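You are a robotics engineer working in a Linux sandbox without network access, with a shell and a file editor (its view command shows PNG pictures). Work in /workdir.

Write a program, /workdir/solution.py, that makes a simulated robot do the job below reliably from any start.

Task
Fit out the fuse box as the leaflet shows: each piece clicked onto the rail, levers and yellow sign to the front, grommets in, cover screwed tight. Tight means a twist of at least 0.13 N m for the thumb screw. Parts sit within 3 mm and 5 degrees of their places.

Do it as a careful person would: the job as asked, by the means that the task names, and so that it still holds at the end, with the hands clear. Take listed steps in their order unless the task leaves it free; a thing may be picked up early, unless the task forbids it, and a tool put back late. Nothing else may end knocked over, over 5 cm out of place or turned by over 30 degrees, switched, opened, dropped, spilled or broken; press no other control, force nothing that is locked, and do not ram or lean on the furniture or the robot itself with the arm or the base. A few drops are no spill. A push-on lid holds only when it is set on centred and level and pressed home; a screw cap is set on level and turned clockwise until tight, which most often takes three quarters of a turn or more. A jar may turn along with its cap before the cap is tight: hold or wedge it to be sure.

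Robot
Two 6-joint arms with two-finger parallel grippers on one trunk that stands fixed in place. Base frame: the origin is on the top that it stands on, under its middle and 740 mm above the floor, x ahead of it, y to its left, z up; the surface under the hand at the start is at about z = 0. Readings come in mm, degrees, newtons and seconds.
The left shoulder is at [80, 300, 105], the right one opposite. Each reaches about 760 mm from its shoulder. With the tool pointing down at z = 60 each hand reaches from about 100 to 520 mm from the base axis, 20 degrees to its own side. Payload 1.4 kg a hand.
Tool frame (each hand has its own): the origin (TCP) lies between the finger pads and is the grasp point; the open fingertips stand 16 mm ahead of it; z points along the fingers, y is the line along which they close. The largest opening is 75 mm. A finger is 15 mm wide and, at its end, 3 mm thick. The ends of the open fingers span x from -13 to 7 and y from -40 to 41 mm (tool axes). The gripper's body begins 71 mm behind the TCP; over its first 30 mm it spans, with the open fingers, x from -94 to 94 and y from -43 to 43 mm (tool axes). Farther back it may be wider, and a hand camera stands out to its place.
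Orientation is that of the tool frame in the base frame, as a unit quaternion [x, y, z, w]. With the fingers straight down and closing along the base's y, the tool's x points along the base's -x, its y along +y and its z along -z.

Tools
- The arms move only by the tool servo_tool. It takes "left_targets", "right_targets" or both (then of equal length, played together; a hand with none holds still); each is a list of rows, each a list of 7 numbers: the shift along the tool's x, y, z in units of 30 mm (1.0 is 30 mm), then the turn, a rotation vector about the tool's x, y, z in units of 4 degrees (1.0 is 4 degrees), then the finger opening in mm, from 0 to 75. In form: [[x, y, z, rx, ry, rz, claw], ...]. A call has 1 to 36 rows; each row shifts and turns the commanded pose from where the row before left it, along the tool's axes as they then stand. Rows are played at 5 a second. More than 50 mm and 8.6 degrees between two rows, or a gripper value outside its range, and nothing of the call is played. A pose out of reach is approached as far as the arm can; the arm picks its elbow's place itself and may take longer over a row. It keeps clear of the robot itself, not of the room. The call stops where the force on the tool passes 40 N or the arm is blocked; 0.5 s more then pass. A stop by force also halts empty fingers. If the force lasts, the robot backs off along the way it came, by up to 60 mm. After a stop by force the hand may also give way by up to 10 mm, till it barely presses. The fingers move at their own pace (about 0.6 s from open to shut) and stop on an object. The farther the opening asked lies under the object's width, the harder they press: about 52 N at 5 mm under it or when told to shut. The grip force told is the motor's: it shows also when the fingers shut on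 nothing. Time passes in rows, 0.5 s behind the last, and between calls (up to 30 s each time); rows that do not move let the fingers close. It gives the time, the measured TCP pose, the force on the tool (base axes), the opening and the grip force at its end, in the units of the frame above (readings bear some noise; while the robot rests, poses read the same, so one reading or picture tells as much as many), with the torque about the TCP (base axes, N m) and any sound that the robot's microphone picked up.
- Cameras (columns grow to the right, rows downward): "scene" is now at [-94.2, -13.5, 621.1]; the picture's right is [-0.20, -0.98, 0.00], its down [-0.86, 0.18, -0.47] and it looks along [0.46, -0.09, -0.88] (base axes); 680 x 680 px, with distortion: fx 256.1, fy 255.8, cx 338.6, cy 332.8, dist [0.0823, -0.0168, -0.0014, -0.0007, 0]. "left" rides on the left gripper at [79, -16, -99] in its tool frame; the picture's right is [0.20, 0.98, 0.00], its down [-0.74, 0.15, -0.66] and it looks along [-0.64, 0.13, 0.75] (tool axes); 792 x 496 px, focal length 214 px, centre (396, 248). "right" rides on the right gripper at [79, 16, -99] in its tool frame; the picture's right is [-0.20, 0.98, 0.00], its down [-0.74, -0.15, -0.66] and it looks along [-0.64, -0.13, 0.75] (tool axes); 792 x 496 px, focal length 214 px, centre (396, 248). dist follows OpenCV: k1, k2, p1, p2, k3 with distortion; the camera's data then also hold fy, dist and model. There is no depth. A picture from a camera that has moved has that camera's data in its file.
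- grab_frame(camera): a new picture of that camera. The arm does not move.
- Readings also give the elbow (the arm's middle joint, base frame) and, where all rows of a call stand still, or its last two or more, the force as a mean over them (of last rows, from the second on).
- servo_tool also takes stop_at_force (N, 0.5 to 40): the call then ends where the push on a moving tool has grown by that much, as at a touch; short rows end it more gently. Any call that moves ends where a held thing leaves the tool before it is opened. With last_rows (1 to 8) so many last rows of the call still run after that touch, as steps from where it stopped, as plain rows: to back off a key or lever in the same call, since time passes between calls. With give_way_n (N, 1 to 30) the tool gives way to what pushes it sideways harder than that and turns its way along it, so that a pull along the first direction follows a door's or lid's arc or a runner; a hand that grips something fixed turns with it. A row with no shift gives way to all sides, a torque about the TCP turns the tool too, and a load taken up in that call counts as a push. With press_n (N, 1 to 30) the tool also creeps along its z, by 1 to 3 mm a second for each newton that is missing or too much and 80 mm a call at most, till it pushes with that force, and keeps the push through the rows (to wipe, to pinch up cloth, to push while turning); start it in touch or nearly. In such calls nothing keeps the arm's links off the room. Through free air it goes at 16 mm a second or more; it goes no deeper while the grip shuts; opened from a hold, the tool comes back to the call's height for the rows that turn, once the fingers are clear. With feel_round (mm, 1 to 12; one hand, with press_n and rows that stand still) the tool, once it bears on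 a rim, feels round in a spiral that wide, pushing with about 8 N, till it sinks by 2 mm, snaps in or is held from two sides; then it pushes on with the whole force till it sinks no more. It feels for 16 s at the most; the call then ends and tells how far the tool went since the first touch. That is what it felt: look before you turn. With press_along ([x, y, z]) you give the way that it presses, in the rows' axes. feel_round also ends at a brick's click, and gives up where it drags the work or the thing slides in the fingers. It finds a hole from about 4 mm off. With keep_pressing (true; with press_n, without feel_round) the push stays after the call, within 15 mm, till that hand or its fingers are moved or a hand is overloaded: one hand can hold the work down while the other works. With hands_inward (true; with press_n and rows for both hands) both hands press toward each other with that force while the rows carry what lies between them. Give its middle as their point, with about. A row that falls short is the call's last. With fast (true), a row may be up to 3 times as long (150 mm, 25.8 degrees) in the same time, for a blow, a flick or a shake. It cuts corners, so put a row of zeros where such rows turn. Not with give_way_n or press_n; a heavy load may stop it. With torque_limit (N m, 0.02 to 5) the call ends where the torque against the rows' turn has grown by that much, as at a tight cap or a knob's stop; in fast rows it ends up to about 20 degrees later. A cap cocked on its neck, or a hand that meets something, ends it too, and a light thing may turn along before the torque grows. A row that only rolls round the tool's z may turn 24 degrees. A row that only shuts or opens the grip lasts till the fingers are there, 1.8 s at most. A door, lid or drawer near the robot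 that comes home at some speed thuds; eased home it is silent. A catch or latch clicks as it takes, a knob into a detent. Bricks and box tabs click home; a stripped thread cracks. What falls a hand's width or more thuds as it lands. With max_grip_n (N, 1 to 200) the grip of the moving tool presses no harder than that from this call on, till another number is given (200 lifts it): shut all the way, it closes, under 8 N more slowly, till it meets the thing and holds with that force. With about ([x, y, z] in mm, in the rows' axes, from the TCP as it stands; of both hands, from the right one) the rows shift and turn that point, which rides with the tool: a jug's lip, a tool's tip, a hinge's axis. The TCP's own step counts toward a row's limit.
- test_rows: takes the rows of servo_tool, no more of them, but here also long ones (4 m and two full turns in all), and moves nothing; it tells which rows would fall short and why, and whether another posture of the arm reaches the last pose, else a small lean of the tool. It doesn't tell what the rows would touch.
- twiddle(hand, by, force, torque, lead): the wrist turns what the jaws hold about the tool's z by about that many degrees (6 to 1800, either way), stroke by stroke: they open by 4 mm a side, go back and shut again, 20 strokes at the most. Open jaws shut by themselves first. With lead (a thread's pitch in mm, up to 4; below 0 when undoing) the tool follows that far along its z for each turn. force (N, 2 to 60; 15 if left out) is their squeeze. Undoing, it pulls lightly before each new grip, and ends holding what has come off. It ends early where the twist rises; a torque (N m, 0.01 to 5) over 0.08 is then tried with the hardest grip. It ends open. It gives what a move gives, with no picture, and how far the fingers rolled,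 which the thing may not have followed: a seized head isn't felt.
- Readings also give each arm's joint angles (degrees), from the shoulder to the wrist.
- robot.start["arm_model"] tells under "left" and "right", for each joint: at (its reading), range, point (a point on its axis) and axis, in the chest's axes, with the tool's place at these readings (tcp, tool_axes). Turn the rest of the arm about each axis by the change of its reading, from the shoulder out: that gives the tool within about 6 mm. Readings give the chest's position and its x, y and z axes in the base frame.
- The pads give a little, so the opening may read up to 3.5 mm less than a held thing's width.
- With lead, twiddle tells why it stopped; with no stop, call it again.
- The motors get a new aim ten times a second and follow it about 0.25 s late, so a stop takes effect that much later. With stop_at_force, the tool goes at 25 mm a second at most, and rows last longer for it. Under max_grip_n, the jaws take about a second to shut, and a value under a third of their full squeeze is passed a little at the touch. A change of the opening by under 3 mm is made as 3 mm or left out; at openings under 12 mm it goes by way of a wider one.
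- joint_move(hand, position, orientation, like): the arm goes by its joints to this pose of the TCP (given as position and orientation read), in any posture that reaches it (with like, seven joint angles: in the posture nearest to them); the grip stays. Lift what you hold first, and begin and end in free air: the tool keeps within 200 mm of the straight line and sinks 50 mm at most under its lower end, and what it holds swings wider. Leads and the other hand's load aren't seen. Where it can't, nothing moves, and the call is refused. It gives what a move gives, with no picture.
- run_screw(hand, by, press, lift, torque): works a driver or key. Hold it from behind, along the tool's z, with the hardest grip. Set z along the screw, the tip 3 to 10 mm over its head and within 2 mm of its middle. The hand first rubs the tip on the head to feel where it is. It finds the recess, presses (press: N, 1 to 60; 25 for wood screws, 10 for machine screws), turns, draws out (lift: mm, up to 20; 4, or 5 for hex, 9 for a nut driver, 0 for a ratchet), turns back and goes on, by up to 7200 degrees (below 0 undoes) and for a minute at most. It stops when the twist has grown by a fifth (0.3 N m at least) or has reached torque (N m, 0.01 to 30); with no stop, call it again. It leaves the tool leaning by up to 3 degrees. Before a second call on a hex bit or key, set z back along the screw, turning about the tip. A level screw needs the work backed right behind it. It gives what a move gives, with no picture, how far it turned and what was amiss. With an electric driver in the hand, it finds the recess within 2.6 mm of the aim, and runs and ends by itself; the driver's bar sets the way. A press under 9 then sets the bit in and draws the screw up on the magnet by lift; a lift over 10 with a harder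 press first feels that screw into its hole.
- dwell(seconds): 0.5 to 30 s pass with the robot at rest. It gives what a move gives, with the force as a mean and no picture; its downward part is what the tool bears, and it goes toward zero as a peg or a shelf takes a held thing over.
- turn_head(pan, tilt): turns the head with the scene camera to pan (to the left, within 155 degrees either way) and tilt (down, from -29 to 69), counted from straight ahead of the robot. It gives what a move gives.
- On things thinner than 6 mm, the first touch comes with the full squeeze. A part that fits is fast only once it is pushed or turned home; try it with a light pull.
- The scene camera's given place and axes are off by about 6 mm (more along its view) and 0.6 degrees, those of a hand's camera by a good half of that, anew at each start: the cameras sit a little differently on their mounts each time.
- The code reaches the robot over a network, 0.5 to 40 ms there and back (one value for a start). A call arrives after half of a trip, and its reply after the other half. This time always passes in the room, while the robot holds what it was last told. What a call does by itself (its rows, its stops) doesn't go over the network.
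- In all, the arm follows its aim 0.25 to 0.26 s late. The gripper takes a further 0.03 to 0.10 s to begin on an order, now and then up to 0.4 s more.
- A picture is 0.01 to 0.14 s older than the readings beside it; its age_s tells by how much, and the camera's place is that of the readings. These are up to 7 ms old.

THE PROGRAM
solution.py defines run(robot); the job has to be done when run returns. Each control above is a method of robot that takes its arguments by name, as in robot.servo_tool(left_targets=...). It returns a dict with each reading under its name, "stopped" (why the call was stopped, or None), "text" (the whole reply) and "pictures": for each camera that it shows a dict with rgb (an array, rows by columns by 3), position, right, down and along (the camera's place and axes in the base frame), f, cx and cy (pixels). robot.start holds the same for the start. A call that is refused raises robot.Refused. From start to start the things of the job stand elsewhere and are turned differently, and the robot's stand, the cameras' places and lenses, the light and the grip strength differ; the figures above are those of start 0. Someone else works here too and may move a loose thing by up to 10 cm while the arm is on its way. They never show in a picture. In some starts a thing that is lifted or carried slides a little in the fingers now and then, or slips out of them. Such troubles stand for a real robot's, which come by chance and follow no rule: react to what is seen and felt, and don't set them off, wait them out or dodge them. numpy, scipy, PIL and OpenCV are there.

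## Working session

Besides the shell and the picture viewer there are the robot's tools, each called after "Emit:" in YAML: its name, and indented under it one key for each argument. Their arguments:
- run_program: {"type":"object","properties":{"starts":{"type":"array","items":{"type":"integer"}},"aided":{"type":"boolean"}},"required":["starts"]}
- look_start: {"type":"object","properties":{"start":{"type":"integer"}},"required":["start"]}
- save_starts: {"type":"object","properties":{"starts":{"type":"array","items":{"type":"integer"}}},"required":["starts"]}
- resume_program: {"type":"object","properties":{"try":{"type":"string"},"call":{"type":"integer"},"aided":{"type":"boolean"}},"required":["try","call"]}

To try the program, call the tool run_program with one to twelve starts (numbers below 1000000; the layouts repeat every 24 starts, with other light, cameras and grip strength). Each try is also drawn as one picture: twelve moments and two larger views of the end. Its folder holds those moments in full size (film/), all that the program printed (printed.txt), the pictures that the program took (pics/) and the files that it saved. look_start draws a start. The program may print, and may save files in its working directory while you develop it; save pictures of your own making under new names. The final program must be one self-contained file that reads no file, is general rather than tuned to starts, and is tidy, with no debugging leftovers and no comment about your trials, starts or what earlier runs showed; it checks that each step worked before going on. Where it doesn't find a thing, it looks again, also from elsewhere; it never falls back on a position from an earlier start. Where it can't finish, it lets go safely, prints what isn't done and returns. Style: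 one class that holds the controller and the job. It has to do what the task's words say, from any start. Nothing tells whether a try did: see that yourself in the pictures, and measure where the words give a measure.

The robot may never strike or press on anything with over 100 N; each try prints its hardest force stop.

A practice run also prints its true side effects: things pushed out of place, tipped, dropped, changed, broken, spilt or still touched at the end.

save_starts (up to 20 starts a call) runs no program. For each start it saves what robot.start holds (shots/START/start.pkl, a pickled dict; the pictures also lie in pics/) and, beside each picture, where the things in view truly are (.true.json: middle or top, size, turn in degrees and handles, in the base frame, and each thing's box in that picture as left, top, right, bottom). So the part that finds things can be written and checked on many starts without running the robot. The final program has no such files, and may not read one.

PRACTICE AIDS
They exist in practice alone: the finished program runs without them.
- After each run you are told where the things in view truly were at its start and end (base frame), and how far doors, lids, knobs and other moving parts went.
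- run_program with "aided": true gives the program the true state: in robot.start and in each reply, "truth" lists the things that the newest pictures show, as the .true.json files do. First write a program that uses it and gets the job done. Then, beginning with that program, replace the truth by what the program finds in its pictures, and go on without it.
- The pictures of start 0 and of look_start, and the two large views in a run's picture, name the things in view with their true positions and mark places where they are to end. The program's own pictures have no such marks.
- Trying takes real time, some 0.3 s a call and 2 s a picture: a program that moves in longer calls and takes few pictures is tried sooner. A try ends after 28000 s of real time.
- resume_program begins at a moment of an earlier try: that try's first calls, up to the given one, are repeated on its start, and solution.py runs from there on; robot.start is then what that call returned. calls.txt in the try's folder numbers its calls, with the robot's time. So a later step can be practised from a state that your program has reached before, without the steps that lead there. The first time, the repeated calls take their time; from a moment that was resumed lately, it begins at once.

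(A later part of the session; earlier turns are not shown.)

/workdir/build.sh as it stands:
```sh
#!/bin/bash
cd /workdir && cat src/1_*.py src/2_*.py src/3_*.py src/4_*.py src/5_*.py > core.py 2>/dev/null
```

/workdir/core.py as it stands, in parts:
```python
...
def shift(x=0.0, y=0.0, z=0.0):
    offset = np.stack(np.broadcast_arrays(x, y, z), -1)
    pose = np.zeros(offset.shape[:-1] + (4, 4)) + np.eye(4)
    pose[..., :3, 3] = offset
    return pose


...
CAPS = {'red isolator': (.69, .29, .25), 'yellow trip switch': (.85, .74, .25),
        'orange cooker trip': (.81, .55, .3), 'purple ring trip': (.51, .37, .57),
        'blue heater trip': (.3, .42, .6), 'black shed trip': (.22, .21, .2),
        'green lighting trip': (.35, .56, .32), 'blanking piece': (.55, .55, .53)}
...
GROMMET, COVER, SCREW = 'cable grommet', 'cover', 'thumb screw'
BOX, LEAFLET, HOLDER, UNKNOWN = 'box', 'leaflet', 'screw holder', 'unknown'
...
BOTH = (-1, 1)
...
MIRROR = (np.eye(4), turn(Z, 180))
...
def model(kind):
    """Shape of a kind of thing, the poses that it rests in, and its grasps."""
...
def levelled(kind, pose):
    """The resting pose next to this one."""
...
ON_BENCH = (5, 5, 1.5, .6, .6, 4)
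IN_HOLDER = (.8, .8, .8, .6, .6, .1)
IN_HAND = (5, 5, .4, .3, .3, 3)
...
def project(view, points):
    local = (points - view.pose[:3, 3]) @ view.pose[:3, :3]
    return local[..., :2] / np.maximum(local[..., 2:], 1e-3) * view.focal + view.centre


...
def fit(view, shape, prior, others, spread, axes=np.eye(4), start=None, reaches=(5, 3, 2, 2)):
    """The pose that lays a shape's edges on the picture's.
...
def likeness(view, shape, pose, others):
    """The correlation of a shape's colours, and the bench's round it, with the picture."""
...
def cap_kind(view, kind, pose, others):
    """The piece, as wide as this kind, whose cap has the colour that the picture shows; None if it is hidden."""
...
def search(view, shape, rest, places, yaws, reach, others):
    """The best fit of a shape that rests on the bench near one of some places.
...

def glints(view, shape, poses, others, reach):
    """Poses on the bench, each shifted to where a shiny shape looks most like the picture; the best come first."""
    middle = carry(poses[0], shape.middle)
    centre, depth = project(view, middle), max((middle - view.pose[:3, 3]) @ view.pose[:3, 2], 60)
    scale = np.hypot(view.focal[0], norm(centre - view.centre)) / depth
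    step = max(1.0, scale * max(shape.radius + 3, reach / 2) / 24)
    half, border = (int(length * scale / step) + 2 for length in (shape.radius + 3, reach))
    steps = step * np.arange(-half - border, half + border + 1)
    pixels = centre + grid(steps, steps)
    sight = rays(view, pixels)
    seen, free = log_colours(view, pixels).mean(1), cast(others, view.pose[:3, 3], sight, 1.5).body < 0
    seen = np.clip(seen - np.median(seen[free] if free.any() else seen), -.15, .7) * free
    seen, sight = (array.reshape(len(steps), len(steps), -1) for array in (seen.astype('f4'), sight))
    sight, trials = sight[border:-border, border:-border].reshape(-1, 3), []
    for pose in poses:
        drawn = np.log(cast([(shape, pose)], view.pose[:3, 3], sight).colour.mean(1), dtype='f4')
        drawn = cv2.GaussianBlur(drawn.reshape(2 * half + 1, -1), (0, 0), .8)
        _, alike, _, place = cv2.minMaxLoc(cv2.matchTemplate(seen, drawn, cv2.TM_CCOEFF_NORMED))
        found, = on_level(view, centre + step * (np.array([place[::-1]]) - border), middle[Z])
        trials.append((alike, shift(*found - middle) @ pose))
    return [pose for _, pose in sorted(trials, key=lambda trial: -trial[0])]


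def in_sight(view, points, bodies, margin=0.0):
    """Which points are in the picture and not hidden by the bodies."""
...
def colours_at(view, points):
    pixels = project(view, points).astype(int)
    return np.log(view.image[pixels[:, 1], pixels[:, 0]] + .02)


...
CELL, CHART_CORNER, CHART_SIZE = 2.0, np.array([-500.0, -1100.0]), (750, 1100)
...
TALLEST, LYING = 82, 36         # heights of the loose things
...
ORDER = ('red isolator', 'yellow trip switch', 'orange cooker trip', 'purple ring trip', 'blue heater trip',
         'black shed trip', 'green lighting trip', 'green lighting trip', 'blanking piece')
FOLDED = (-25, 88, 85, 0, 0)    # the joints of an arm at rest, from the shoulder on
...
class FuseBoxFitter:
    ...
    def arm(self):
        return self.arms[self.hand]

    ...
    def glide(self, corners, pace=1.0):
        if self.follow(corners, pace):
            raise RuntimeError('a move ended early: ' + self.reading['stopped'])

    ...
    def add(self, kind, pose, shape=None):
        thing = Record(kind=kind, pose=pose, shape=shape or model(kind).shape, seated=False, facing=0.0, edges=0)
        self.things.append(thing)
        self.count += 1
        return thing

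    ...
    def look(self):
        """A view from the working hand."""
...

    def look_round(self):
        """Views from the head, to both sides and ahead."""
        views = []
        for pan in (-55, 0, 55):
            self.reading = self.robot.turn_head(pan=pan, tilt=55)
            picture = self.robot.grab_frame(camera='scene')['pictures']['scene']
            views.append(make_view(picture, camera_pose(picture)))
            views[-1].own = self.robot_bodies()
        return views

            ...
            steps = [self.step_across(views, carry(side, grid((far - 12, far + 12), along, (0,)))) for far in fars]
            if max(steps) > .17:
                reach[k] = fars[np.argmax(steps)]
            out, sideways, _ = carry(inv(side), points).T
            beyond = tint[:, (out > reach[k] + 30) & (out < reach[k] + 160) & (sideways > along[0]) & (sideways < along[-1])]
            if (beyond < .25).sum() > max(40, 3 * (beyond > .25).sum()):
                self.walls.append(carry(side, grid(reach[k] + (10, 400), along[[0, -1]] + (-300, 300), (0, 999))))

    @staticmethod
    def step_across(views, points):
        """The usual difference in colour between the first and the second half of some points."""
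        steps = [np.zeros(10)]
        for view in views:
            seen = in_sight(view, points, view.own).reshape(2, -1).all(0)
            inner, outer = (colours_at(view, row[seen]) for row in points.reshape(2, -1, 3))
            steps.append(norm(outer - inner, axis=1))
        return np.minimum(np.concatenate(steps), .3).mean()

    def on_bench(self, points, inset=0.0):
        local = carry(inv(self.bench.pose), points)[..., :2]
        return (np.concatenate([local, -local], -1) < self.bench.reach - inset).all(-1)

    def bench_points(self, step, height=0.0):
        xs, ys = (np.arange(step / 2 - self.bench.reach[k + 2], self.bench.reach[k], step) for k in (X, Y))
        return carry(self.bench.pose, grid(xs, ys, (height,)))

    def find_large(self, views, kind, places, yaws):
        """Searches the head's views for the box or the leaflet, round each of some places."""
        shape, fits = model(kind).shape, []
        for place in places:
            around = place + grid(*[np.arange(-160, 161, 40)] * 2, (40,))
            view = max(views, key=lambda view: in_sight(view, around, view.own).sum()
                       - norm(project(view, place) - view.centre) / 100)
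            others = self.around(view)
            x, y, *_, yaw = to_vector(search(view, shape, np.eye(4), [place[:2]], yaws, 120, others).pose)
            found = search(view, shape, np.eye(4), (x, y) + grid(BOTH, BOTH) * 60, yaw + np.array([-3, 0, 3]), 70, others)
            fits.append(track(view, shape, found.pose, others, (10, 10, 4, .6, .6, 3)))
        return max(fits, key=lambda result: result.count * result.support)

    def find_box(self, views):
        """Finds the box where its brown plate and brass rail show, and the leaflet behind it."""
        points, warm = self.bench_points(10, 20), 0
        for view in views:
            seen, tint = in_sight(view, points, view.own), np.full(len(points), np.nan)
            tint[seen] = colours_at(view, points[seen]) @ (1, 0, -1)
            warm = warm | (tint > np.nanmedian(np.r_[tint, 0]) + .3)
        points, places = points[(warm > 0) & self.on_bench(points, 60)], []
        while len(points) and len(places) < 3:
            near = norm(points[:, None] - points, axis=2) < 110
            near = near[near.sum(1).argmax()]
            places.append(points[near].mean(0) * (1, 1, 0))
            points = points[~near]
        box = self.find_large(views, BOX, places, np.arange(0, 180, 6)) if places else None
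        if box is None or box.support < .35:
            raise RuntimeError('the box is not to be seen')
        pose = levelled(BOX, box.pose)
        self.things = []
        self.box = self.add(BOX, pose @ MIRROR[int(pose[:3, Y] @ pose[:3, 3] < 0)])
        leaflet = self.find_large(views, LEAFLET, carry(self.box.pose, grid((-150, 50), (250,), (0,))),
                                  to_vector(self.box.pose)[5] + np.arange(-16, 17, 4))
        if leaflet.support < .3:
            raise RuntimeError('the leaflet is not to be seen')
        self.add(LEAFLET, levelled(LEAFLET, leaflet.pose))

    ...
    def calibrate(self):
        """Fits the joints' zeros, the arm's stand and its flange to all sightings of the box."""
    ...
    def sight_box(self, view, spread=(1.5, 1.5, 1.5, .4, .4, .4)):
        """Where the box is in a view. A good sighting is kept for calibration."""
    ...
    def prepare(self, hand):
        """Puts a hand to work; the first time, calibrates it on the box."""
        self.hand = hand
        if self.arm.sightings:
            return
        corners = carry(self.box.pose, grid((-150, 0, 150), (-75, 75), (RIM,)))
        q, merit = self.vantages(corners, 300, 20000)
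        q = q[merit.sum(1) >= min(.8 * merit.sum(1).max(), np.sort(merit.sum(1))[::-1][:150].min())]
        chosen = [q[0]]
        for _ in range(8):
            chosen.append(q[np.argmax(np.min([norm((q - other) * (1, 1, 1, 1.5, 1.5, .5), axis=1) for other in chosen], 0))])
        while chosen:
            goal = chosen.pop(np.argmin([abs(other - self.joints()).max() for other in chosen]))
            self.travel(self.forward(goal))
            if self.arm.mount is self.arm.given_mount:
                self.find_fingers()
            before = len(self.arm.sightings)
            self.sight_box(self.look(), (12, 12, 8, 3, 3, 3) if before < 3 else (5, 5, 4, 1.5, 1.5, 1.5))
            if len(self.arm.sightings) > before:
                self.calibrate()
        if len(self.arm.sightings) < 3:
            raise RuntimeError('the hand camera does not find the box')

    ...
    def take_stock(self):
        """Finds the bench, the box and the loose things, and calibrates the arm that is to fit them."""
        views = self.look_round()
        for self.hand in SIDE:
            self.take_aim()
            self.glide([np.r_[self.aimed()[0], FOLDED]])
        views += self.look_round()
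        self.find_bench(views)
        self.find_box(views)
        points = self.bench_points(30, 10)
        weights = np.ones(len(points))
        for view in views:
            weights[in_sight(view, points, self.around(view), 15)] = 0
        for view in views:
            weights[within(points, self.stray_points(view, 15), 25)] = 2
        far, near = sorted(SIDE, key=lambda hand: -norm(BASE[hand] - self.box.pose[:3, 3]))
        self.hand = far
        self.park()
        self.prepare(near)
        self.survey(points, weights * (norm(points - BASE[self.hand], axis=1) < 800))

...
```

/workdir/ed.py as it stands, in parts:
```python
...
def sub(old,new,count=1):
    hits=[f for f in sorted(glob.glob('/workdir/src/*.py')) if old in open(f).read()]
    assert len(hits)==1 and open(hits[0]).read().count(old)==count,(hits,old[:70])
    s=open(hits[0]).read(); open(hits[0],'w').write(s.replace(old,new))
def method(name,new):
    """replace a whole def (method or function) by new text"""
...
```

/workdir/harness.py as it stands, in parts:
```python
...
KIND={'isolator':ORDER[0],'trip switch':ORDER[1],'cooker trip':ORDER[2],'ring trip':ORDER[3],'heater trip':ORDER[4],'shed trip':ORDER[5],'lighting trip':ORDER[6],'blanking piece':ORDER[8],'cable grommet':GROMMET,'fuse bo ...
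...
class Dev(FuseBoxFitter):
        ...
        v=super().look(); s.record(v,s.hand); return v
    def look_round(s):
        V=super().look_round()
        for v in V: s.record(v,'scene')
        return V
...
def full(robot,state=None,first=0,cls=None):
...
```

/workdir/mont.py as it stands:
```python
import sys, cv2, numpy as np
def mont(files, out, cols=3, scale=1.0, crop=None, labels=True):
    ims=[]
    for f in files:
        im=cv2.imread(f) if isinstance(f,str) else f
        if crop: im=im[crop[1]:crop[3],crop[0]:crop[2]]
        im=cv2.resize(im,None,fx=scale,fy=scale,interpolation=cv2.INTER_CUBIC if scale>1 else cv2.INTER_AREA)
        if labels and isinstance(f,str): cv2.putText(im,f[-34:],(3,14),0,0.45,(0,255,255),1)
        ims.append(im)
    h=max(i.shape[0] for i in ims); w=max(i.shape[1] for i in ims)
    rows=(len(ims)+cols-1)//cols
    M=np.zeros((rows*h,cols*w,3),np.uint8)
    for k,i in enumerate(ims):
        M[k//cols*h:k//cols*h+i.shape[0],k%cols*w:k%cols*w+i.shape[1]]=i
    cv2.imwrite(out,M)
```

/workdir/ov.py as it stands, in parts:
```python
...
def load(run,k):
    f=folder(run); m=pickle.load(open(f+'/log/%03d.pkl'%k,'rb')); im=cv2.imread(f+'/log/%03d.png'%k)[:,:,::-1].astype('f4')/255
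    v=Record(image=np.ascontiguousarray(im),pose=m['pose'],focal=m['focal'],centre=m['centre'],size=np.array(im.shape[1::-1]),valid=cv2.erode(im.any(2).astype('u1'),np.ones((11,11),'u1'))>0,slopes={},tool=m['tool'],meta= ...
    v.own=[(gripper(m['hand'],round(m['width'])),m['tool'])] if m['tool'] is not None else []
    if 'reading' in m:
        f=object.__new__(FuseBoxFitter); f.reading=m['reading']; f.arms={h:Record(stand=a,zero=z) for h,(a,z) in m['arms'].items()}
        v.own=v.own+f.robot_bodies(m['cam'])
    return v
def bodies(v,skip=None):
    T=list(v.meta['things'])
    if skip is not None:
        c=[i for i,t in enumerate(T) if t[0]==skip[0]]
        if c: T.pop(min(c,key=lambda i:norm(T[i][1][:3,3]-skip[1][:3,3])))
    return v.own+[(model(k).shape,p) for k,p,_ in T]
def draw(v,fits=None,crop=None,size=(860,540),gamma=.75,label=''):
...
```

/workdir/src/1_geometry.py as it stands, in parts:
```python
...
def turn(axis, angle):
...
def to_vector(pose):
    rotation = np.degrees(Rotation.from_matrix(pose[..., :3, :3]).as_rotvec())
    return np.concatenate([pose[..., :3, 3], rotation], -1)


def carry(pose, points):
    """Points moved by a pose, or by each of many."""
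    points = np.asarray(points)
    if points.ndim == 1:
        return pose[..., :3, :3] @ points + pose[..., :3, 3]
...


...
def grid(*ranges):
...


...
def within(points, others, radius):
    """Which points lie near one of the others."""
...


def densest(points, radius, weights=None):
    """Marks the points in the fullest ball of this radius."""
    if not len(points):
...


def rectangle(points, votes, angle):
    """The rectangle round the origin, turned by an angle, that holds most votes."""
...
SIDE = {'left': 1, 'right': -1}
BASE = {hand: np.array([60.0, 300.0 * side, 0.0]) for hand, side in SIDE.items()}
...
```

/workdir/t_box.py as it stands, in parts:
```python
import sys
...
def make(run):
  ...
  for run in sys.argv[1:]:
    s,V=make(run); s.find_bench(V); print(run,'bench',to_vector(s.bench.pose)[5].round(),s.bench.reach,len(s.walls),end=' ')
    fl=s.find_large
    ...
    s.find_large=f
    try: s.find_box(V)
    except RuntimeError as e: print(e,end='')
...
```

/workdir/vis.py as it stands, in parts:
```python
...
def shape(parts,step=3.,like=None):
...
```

```bash
cd /workdir; cat ed.py; python - <<'E'
from ed import *
method('find_bench','''    @staticmethod
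    def level_colours(views):
        """Points at the bench's height, and how their colours in each view differ from the bench's round the mast."""
        xs, ys = (np.arange(low, low + CELL * size, 8) for low, size in zip(CHART_CORNER, CHART_SIZE))
        points = grid(xs, ys, (0,))
        colours = np.full((len(views), len(points), 3), np.nan)
        for view, row in zip(views, colours):
            seen = in_sight(view, points, view.own, 5)
            row[seen] = colours_at(view, points[seen])
            row -= np.nanmedian(row[norm(points - (60, 0, 0), axis=1) < 170], 0)
        return points, colours.mean(2), np.ptp(colours, axis=2)

    def find_bench(self, views):
        """Finds the bench as a rectangle of one colour round the mast."""
        points, light, tint = self.level_colours(views)
        plain = ((light > -.7) & (light < .45) & (tint < .09)).any(0)
        votes = np.where(plain, 1, np.where(np.isnan(light).all(0), -.02, -.5))
        self.bench = max((rectangle(points, votes, angle) for angle in range(90)), key=lambda found: found.votes)

    def find_walls(self, views):
        """Moves the bench's sides to the clearest edges beyond what stands on it, and finds the walls there."""
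        points, _, tint = self.level_colours(views)
        standing = np.vstack([*BASE.values()] + [carry(thing.pose, thing.shape.corners) for thing in self.things])
        for k in range(4):
            side, reach = self.bench.pose @ turn(Z, 90 * k), self.bench.reach
            least = max(60, round(carry(inv(side), standing)[:, X].max()))
            fars, along = np.arange(least, max(least, reach[k]) + 21, 5), np.linspace(-reach[k - 1], reach[(k + 1) % 4], 60)
            steps = [self.step_across(views, carry(side, grid((far - 12, far + 12), along, (0,)))) for far in fars]
            reach[k] = fars[np.argmax(steps)] if max(steps) > .17 else max(least, reach[k])
            out, sideways, _ = carry(inv(side), points).T
            beyond = tint[:, (abs(out - reach[k] - 95) < 65) & (sideways > along[0]) & (sideways < along[-1])]
            if (beyond < .25).sum() > max(40, 3 * (beyond > .25).sum()):
                self.walls.append(carry(side, grid(reach[k] + (10, 400), along[[0, -1]] + (-300, 300), (0, 999))))
''')
method('find_box','''    def find_box(self, views):
        """Finds the box where its brown plate and brass rail show, and the leaflet behind it. Tells whether it did."""
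        points, warm = self.bench_points(10, 20), 0
        for view in views:
            seen, tint = in_sight(view, points, view.own), np.full(len(points), np.nan)
            tint[seen] = colours_at(view, points[seen]) @ (1, 0, -1)
            warm = warm | (tint > np.nanmedian(np.r_[tint, 0]) + .3)
        points = points[(warm > 0) & self.on_bench(points, 60) & within(points, np.array([*BASE.values()]), 520)]
        self.things, places = [], []
        while len(points) and len(places) < 3:
            near = densest(points, 110)
            places.append(points[near].mean(0) * (1, 1, 0))
            points = np.delete(points, near, 0)
        box = self.find_large(views, BOX, places, np.arange(0, 180, 6)) if places else None
        if box is None or box.support < .35:
            return False
        pose = levelled(BOX, box.pose)
        self.box = self.add(BOX, pose @ MIRROR[int(pose[:3, Y] @ pose[:3, 3] < 0)])
        leaflet = self.find_large(views, LEAFLET, carry(self.box.pose, grid((-150, 50), (250,), (0,))),
                                  to_vector(self.box.pose)[5] + np.arange(-16, 17, 4))
        self.add(LEAFLET, levelled(LEAFLET, leaflet.pose))
        return leaflet.support > .3
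''')
sub('''    def look_round(self):
        """Views from the head, to both sides and ahead."""
        views = []
        for pan in (-55, 0, 55):''','''    def look_round(self, pans=(-55, 0, 55)):
        """Views from the head, to both sides and ahead."""
        views = []
        for pan in pans:''')
sub('''        self.find_bench(views)
        self.find_box(views)
''','''        self.find_bench(views)
        if not self.find_box(views):
            for self.hand in SIDE:
                self.glide([(-35 * SIDE[self.hand], *FOLDED)])
            views = self.look_round((-75, -25, 25, 75))
            self.find_bench(views)
            if not self.find_box(views):
                raise RuntimeError('the box and its leaflet are not to be seen')
        self.find_walls(views)
''')
E
sed -n 80,95p src/1_geometry.py; sed -i 's/def look_round(s):/def look_round(s,*a):/; s/V=super().look_round()/V=super().look_round(*a)/' harness.py; ./build.sh
cat > t_bench2.py <<'E'
import sys,glob,os,re
from t_box import *
runs={}
for f in sorted(glob.glob('runs/0*_start*')):
    if os.path.exists(f+'/log/006.pkl') and int(f[5:8])>=int(sys.argv[1]):
        m=pickle.load(open(f+'/log/006.pkl','rb'))
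        if m['cam']=='scene' and 'reading' in m: runs[int(f.split('start')[1])]='%d:%s'%(int(f[5:8]),f.split('start')[1])
for n,run in sorted(runs.items()):
    s,V=make(run); s.find_bench(V); F=[]; fl=s.find_large
    s.find_large=lambda *a:(F.append(fl(*a)),F[-1])[1]
    ok=s.find_box(V); s.find_walls(V)
    print(run,ok,' '.join('%.2f %s'%(f.support,to_vector(f.pose)[[0,1,5]].round()) for f in F),s.bench.reach,'walls',[w.mean(0)[:2].round(-1).tolist() for w in s.walls],flush=True)
E
time python t_bench2.py 0
```

```text
import glob
def sub(old,new,count=1):
    hits=[f for f in sorted(glob.glob('/workdir/src/*.py')) if old in open(f).read()]
    assert len(hits)==1 and open(hits[0]).read().count(old)==count,(hits,old[:70])
    s=open(hits[0]).read(); open(hits[0],'w').write(s.replace(old,new))
def method(name,new):
    """replace a whole def (method or function) by new text"""
    import re
    for f in sorted(glob.glob('/workdir/src/*.py')):
        s=open(f).read(); m=re.search(r'^( *)def %s\(.*?\n(?:(?:\1 +.*)?\n)*'%name,s,re.M)
        if m:
            tail=len(m[0])-len(m[0].rstrip('\n'))
            open(f,'w').write(s[:m.start()]+(new.strip('\n')+'\n'*tail if new else '')+s[m.end():]); return
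    raise KeyError(name)
def unit(vectors):
    return vectors / np.maximum(norm(vectors, axis=-1, keepdims=True), 1e-9)


def within(points, others, radius):
    """Which points lie near one of the others."""
    return cKDTree(others).query(points)[0] < radius if len(others) else np.zeros(len(points), bool)


def densest(points, radius, weights=None):
    """Marks the points in the fullest ball of this radius."""
    if not len(points):
        return np.zeros(0, bool)
    near = norm(points[::len(points) // 200 + 1, None] - points, axis=2) < radius
    return near[np.argmax(near.sum(1) if weights is None else near @ weights)]

23:0 True 0.67 [ 369. -182.  135.] 0.76 [543.  62. -45.] [ 558  360  250 1160] walls [[820.0, 260.0], [-290.0, 510.0]]
41:1 True 0.71 [286. 358.  90.] 0.76 [578. 410. -89.] [ 710 1105   90  401] walls [[910.0, 360.0]]
38:2 True 0.73 [293. 357.  90.] 0.72 [500. 391. -88.] [ 709 1105   90  401] walls [[910.0, 360.0]]
34:3 True 0.76 [277. 363.  91.] 0.65 [578. 421. -89.] [ 713 1105  100  397] walls [[910.0, 380.0]]
35:4 True 0.76 [293. 357.  90.] 0.62 [604. 409. -90.] [ 718 1120   90  406] walls [[920.0, 360.0]]
38:5 True 0.71 [ 284. -347.   90.] 0.62 [ 566. -311.  -92.] [ 697  395   95 1099] walls [[900.0, -350.0], [300.0, 600.0]]
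35:6 True 0.70 [283. 356.  90.] 0.71 [574. 418. -89.] [ 688 1094  100  390] walls [[890.0, 350.0]]
34:7 True 0.77 [283. 349.  91.] 0.76 [581. 393. -88.] [ 710 1096   95  400] walls [[920.0, 340.0]]
41:8 True 0.79 [288. 358.  90.] 0.61 [591. 392. -89.] [ 710 1117   95  390] walls [[920.0, 350.0]]
38:9 True 0.69 [293. 345.  90.] 0.74 [586. 394. -90.] [ 714 1105   95  405] walls [[920.0, 340.0]]
38:10 True 0.69 [233. 296.  90.] 0.76 [505. 346. -89.] [ 641 1013  145  440] walls [[850.0, 280.0], [250.0, 1220.0]]
41:11 True 0.74 [288. 349.  90.] 0.61 [591. 400. -90.] [1121  105  399  703] walls [[910.0, 350.0]]
38:12 True 0.79 [242. 298.  90.] 0.76 [534. 348. -90.] [ 648 1048  140  450] walls [[850.0, 300.0], [250.0, 1250.0]]
41:13 True 0.77 [282. 353.  90.] 0.74 [576. 401. -90.] [ 695 1091  100  395] walls [[900.0, 350.0]]
41:14 True 0.72 [281. 349.  90.] 0.58 [583. 400. -90.] [ 700 1096   95  400] walls [[900.0, 340.0]]
35:15 True 0.74 [282. 355.  90.] 0.56 [589. 383. -90.] [ 706 1117  100  395] walls [[910.0, 340.0]]
41:16 True 0.78 [283. 358.  90.] 0.62 [593. 395. -91.] [ 709 1111  100  401] walls [[910.0, 370.0]]
41:17 True 0.76 [241. 304.  90.] 0.75 [533. 330. -91.] [ 667 1054  145  450] walls [[870.0, 300.0], [260.0, 1260.0]]
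41:18 True 0.76 [290. 351.  90.] 0.78 [573. 409. -90.] [ 687 1084   90  390] walls [[890.0, 340.0]]
39:19 True 0.64 [288. 343.  90.] 0.72 [581. 392. -90.] [ 694 1092   95  405] walls [[900.0, 340.0]]
38:20 True 0.75 [276. 353.  89.] 0.77 [573. 392. -90.] [1068  110  384  687] walls [[470.0, 1270.0], [900.0, 330.0]]
41:21 True 0.74 [285. 344.  90.] 0.70 [580. 401. -88.] [ 700 1099  100  400] walls [[900.0, 340.0]]
41:22 True 0.71 [286. 355.  90.] 0.75 [575. 395. -90.] [ 699 1101  100  395] walls [[900.0, 340.0]]
41:23 True 0.76 [277. 354.  90.] 0.60 [628. 416. -93.] [ 736 1100  100  405] walls [[940.0, 350.0]]
real	3m23.510s
user	5m11.706s
sys	0m0.989s
```

```bash
cd /workdir; python - <<'E'
from ed import *
sub('''        standing = np.vstack([*BASE.values()] + [carry(thing.pose, thing.shape.corners) for thing in self.things])''',
'''        standing = np.vstack([*BASE.values()] + [carry(thing.pose, grid((-230, 230), (0,), (0,))) for thing in self.things])''')
E
./build.sh; cat > /tmp/l.py <<'E'
import sys; sys.path.insert(0,'/workdir')
from t_box import *
import core
ims=[]
for run in ('41:23','41:8','35:4','35:15'):
    s,V=make(run); s.find_bench(V); T=[]; tr=core.track
    def track(view,shape,*a):
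        r=tr(view,shape,*a)
        if shape is model(LEAFLET).shape: T.append((view,r))
        return r
    core.track=track; s.find_box(V); core.track=tr
    for v,r in T: print(run,v.k,'%.2f %d'%(r.support,r.count),to_vector(r.pose))
    v,r=max(T,key=lambda t:t[1].count*t[1].support); v.meta['things']=[(BOX,s.box.pose,0)]
    ims.append(draw(v,[(LEAFLET,r.pose)],'auto',(800,500)))
mont(ims,'v/a.png',2)
E
python /tmp/l.py
```

```text
41:23 5 0.60 129 [628.5 415.9   2.7  -0.7  -0.2 -92.8]
41:23 5 0.60 129 [628.4 415.8   2.8  -0.7  -0.2 -92.8]
41:8 5 0.60 122 [576.1 391.1   1.8   0.5   0.8 -88.6]
41:8 5 0.61 127 [591.1 391.5   0.2   0.2   0.3 -89.4]
35:4 5 0.62 130 [603.4 409.2   4.6   0.3   0.5 -90.4]
35:4 5 0.62 131 [603.7 409.3   4.5   0.3   0.5 -90.4]
35:15 5 0.56 133 [589.4 382.8   3.5   0.1   0.2 -90.1]
35:15 5 0.56 133 [589.4 382.8   3.5   0.1   0.2 -90.1]
```

View /workdir/v/a.png

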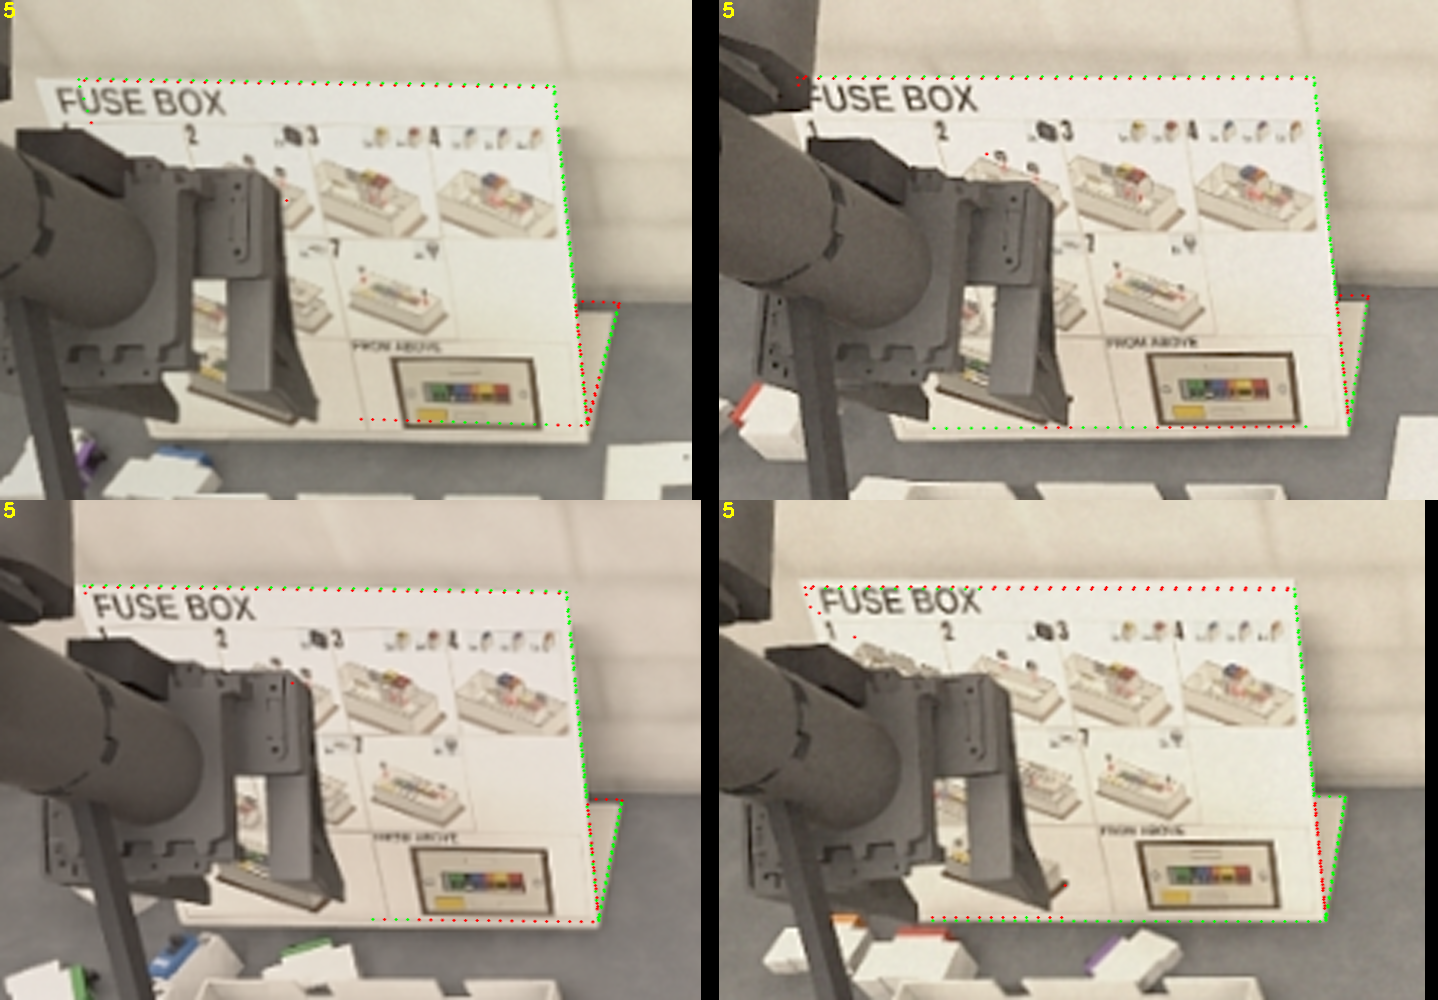

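```bash
cd /workdir; python - <<'E'
from ed import *
sub('''            fits.append(track(view, shape, found.pose, others, (10, 10, 4, .6, .6, 3)))
''','''            fits += [fit(view, shape, pose, others, (10, 10, 8, .6, .6, 3), reaches=(7, 5, 3, 2, 2))
                     for pose in found.pose @ shift(y=np.arange(-45, 46, 15))]
''')
sub('''            self.sight_box(self.look(), (12, 12, 8, 3, 3, 3) if before < 3 else (5, 5, 4, 1.5, 1.5, 1.5))
            if len(self.arm.sightings) > before:
                self.calibrate()
''','''            self.sight_box(self.look(), (12, 12, 8, 3, 3, 3) if before < 3 else (5, 5, 4, 1.5, 1.5, 1.5))
            if len(self.arm.sightings) > before:
                self.calibrate()
''')
E
./build.sh; cat > /tmp/l.py <<'E'
import sys,json; sys.path.insert(0,'/workdir')
from t_box import *
for run in ('41:23','41:8','35:4','35:15','41:11','38:5','23:0','41:16','38:2','38:10','41:1','41:14'):
    s,V=make(run); s.find_bench(V); F=[]; fl=s.find_large
    s.find_large=lambda *a:(F.append(fl(*a)),F[-1])[1]
    s.find_box(V); s.find_walls(V); t=[t for t in json.load(open('/workdir/shots/%s/pics/000_scene.true.json'%run.split(':')[1]))['things'] if t['name']=='leaflet'][0]
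    print(run,' '.join('%.2f'%f.support for f in F),s.box.pose[:2,3],s.things[1].pose[:2,3]-t['centre'][:2],to_vector(s.things[1].pose)[5]-t['yaw'],s.bench.reach,len(s.walls))
E
python /tmp/l.py
```

```text
41:23 0.77 0.66 [276.  353.1] [67.6 21.2] -3.3009965271131705 [ 730 1100  100  395] 1
41:8 0.80 0.63 [287.1 357. ] [11.1  8. ] 0.36771655519157775 [ 712 1114   95  390] 1
35:4 0.76 0.76 [292.6 356.2] [45.5 14.2] -0.34342098703791635 [ 717 1118   90  406] 1
35:15 0.74 0.76 [281.5 354.9] [36.  14.7] 0.5947062915521997 [ 707 1119  100  395] 1
41:11 0.74 0.74 [288.2 349. ] [37.3  4.7] -0.48159430253900837 [1120  105  399  706] 1
38:5 0.71 0.62 [ 284.3 -347.3] [-1.4  3.7] -0.17973512250443946 [ 700  395   95 1092] 2
23:0 0.67 0.76 [ 369.2 -182.7] [-5.9  5.3] 0.29689634814069876 [ 556  360  250 1160] 2
41:16 0.77 0.76 [282.5 357.9] [37.2 15.6] -0.3606512748327191 [ 709 1109  100  401] 1
38:2 0.73 0.72 [292.7 356.8] [7.  6.6] 0.48001552707133044 [ 710 1107   90  401] 1
38:10 0.66 0.75 [234.1 297.2] [-14.   -2.3] 1.2589670601121696 [ 640 1013  145  440] 2
41:1 0.71 0.76 [285.3 358. ] [0.4 9.5] 0.5260756204699817 [ 708 1104   90  401] 1
41:14 0.72 0.75 [281.3 349.1] [-2.9 -2. ] 0.021804531995329057 [ 701 1098  105  395] 1
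```

```bash
cd /workdir; grep -n "Record *=" src/*.py; python - <<'E'
from ed import *
method('find_large','''    def find_large(self, views, kind, places, yaws):
        """Searches the head's views for the box or the leaflet, round each of some places.

        The last fit goes by the low edges alone, which a slight error in the camera's tilt shifts the least.
        """
        shape, fits = model(kind).shape, []
        low = shape.points[:, Z] < TALLEST
        foot = Record(**{**vars(shape), 'points': shape.points[low], 'along': shape.along[low]})
        for place in places:
            around = place + grid(*[np.arange(-160, 161, 40)] * 2, (40,))
            view = max(views, key=lambda view: in_sight(view, around, view.own).sum()
                       - norm(project(view, place) - view.centre) / 100)
            others = self.around(view)
            x, y, *_, yaw = to_vector(search(view, shape, np.eye(4), [place[:2]], yaws, 120, others).pose)
            found = search(view, shape, np.eye(4), (x, y) + grid(BOTH, BOTH) * 60, yaw + np.array([-3, 0, 3]), 70, others)
            fits += [track(view, foot, pose, others, (10, 10, 2, .6, .6, 3)) for pose in found.pose @ shift(y=(-40, 0, 40))]
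        return max(fits, key=lambda result: result.count * result.support)
''')
E
./build.sh; python /tmp/l.py
```

```text
41:23 0.68 0.79 [281.9 355.4] [21.6 16.5] -0.5551251266500259 [ 733 1100  100  400] 1
41:8 0.80 0.86 [287.4 357.3] [11.7  9.1] 0.14006916445389095 [ 711 1115   95  390] 1
35:4 0.76 0.75 [293.1 356.6] [18.6  8.8] 0.029871486588774587 [ 714 1118   90  406] 1
35:15 0.75 0.69 [282.4 355.6] [8.4 9.4] 0.8663466106158069 [ 708 1118  100  395] 1
41:11 0.74 0.86 [288.5 349.3] [12.  -0.3] -0.2222966502700956 [1120  105  399  702] 1
38:5 0.71 0.55 [ 284.4 -347.4] [4.6 2.3] 0.0111886439890867 [ 701  395   95 1092] 2
23:0 0.67 0.83 [ 369.2 -182.7] [-5.1  5.1] 0.0228548931156638 [ 556  360  250 1160] 2
41:16 0.78 0.86 [283.5 358.8] [ 9.5 10.4] -0.07119217289489654 [ 710 1109  100  401] 1
38:2 0.73 0.76 [292.6 356.8] [11.7  7.8] 0.08113600613683047 [ 713 1103   90  401] 1
38:10 0.55 0.71 [227.3 294.2] [-12.7  -3.8] 0.5634376930674989 [ 644 1021  155  440] 2
41:1 0.71 0.86 [285.5 358.2] [ 5.2 11.5] 0.4627758225541072 [ 708 1106   90  401] 1
41:14 0.72 0.84 [281.5 349.2] [3.  0.4] -0.053154707474220686 [ 702 1095   95  395] 1
```

```bash
cd /workdir; python - <<'E'
from ed import *
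sub("(10, 10, 2, .6, .6, 3)","(10, 10, 4, .6, .6, 3)")
sub('''IN_HOLDER = ''','''FREELY = (5, 5, 5, 6, 6, 6)
IN_HOLDER = ''')
sub('''def glints(view''','''def search_askew(view, kind, places, reach, others):
    """The best fit of a thing that lies, or leans, on what is at the height of some places."""
    shape, headings, fits = model(kind).shape, np.arange(0, 360, 60), []
    tilts = [np.eye(4), *(turn(Z, headings) @ turn(Y, 20) @ turn(Z, -headings))[:0 if kind == SCREW else None]]
    for (rest, turns), tilt, place in itertools.product(model(kind).lies, tilts, places):
        rest = shift(z=place[Z] - carry(tilt @ rest, shape.corners)[:, Z].min()) @ tilt @ rest
        fits.append(search(view, shape, rest, [place[:2]], np.arange(0, turns, 18), reach, others))

    def merit(found):
        return found.count ** .5 * found.support * max(likeness(view, shape, found.pose, others), .1)

    fits = sorted(fits, key=merit)[-6:]
    if kind != SCREW:
        fits = [fit(view, shape, found.pose @ way, others, FREELY, reaches=(7, 5, 3, 2, 2)) for found in fits for way in MIRROR]
    return max(fits, key=merit)


def glints(view''')
E
./build.sh; cat > t_ask.py <<'E'
import sys,time
from ov import *
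from harness import KIND,fmt
np.set_printoptions(precision=1,suppress=True,linewidth=200)
def test(run,k,kind,places,reach):
    v=load(run,k); others=bodies(v); t=time.time(); f=search_askew(v,kind,np.array(places,float),reach,others); sh=model(kind).shape
    T=[x for x in v.meta['truth'] if KIND[x['name']]==kind]; c=carry(f.pose,sh.middle)
    x=min(T,key=lambda x:norm(x['centre']-c)) if T else None
    print(run,k,kind[:8],'%.2f/%d/%.2f'%(f.support,f.count,likeness(v,sh,f.pose,others)),c,'tilt %.0f'%np.degrees(np.arccos(f.pose[2,2])),x and (c-x['centre'],x['tilt']),cap_kind(v,kind,f.pose,others) if kind in CAPS else '','%.0fs'%(time.time()-t),flush=True)
    return draw(v,[(kind,f.pose)],'auto',(520,330))
if __name__=='__main__':
    ims=[test('41:21',k,ORDER[0],[p],50) for k,p in ((49,(302,646,0)),(50,(307,664,0)),(51,(264,680,0)),(52,(290,660,0)))]
    P=grid((247,323),(240,313,387,460),(74.2,))+(3,6,0)
    ims+=[test('41:8',k,SCREW,P,45) for k in (97,98,99,101)]
    mont(ims,'v/a.png',3)
E
python t_ask.py
```

```text
41:21 49 red isol 0.88/283/0.87 [293.6 675.8  27.2] tilt 71 (array([-0.4, -6.2, -0.8]), 71) red isolator 6s
41:21 50 red isol 0.85/295/0.72 [292.4 676.4  27. ] tilt 72 (array([-1.6, -5.6, -1. ]), 71) red isolator 7s
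41:21 51 red isol 0.96/233/0.94 [292.1 676.1  27.1] tilt 71 (array([-1.9, -5.9, -0.9]), 71) red isolator 8s
41:21 52 red isol 0.98/167/0.95 [293.8 675.3  26.3] tilt 72 (array([-0.2, -6.7, -1.7]), 71) red isolator 5s
41:8 97 thumb sc 0.30/49/0.24 [210.6 352.8  83.8] tilt 90 (array([-124.4, -123.2,   -0.2]), 91)  11s
41:8 98 thumb sc 0.21/29/0.36 [286.4 492.4  83.6] tilt 90 (array([-48.6,  16.4,  -0.4]), 91)  5s
41:8 99 thumb sc 0.08/8/0.04 [243.5 506.3  83.5] tilt 90 (array([-91.5,  30.3,  -0.5]), 91)  2s
41:8 101 thumb sc 0.64/54/0.40 [278.4 277.3  83.3] tilt 90 (array([  -6.6, -204.7,  -22.7]), 1)  11s
```

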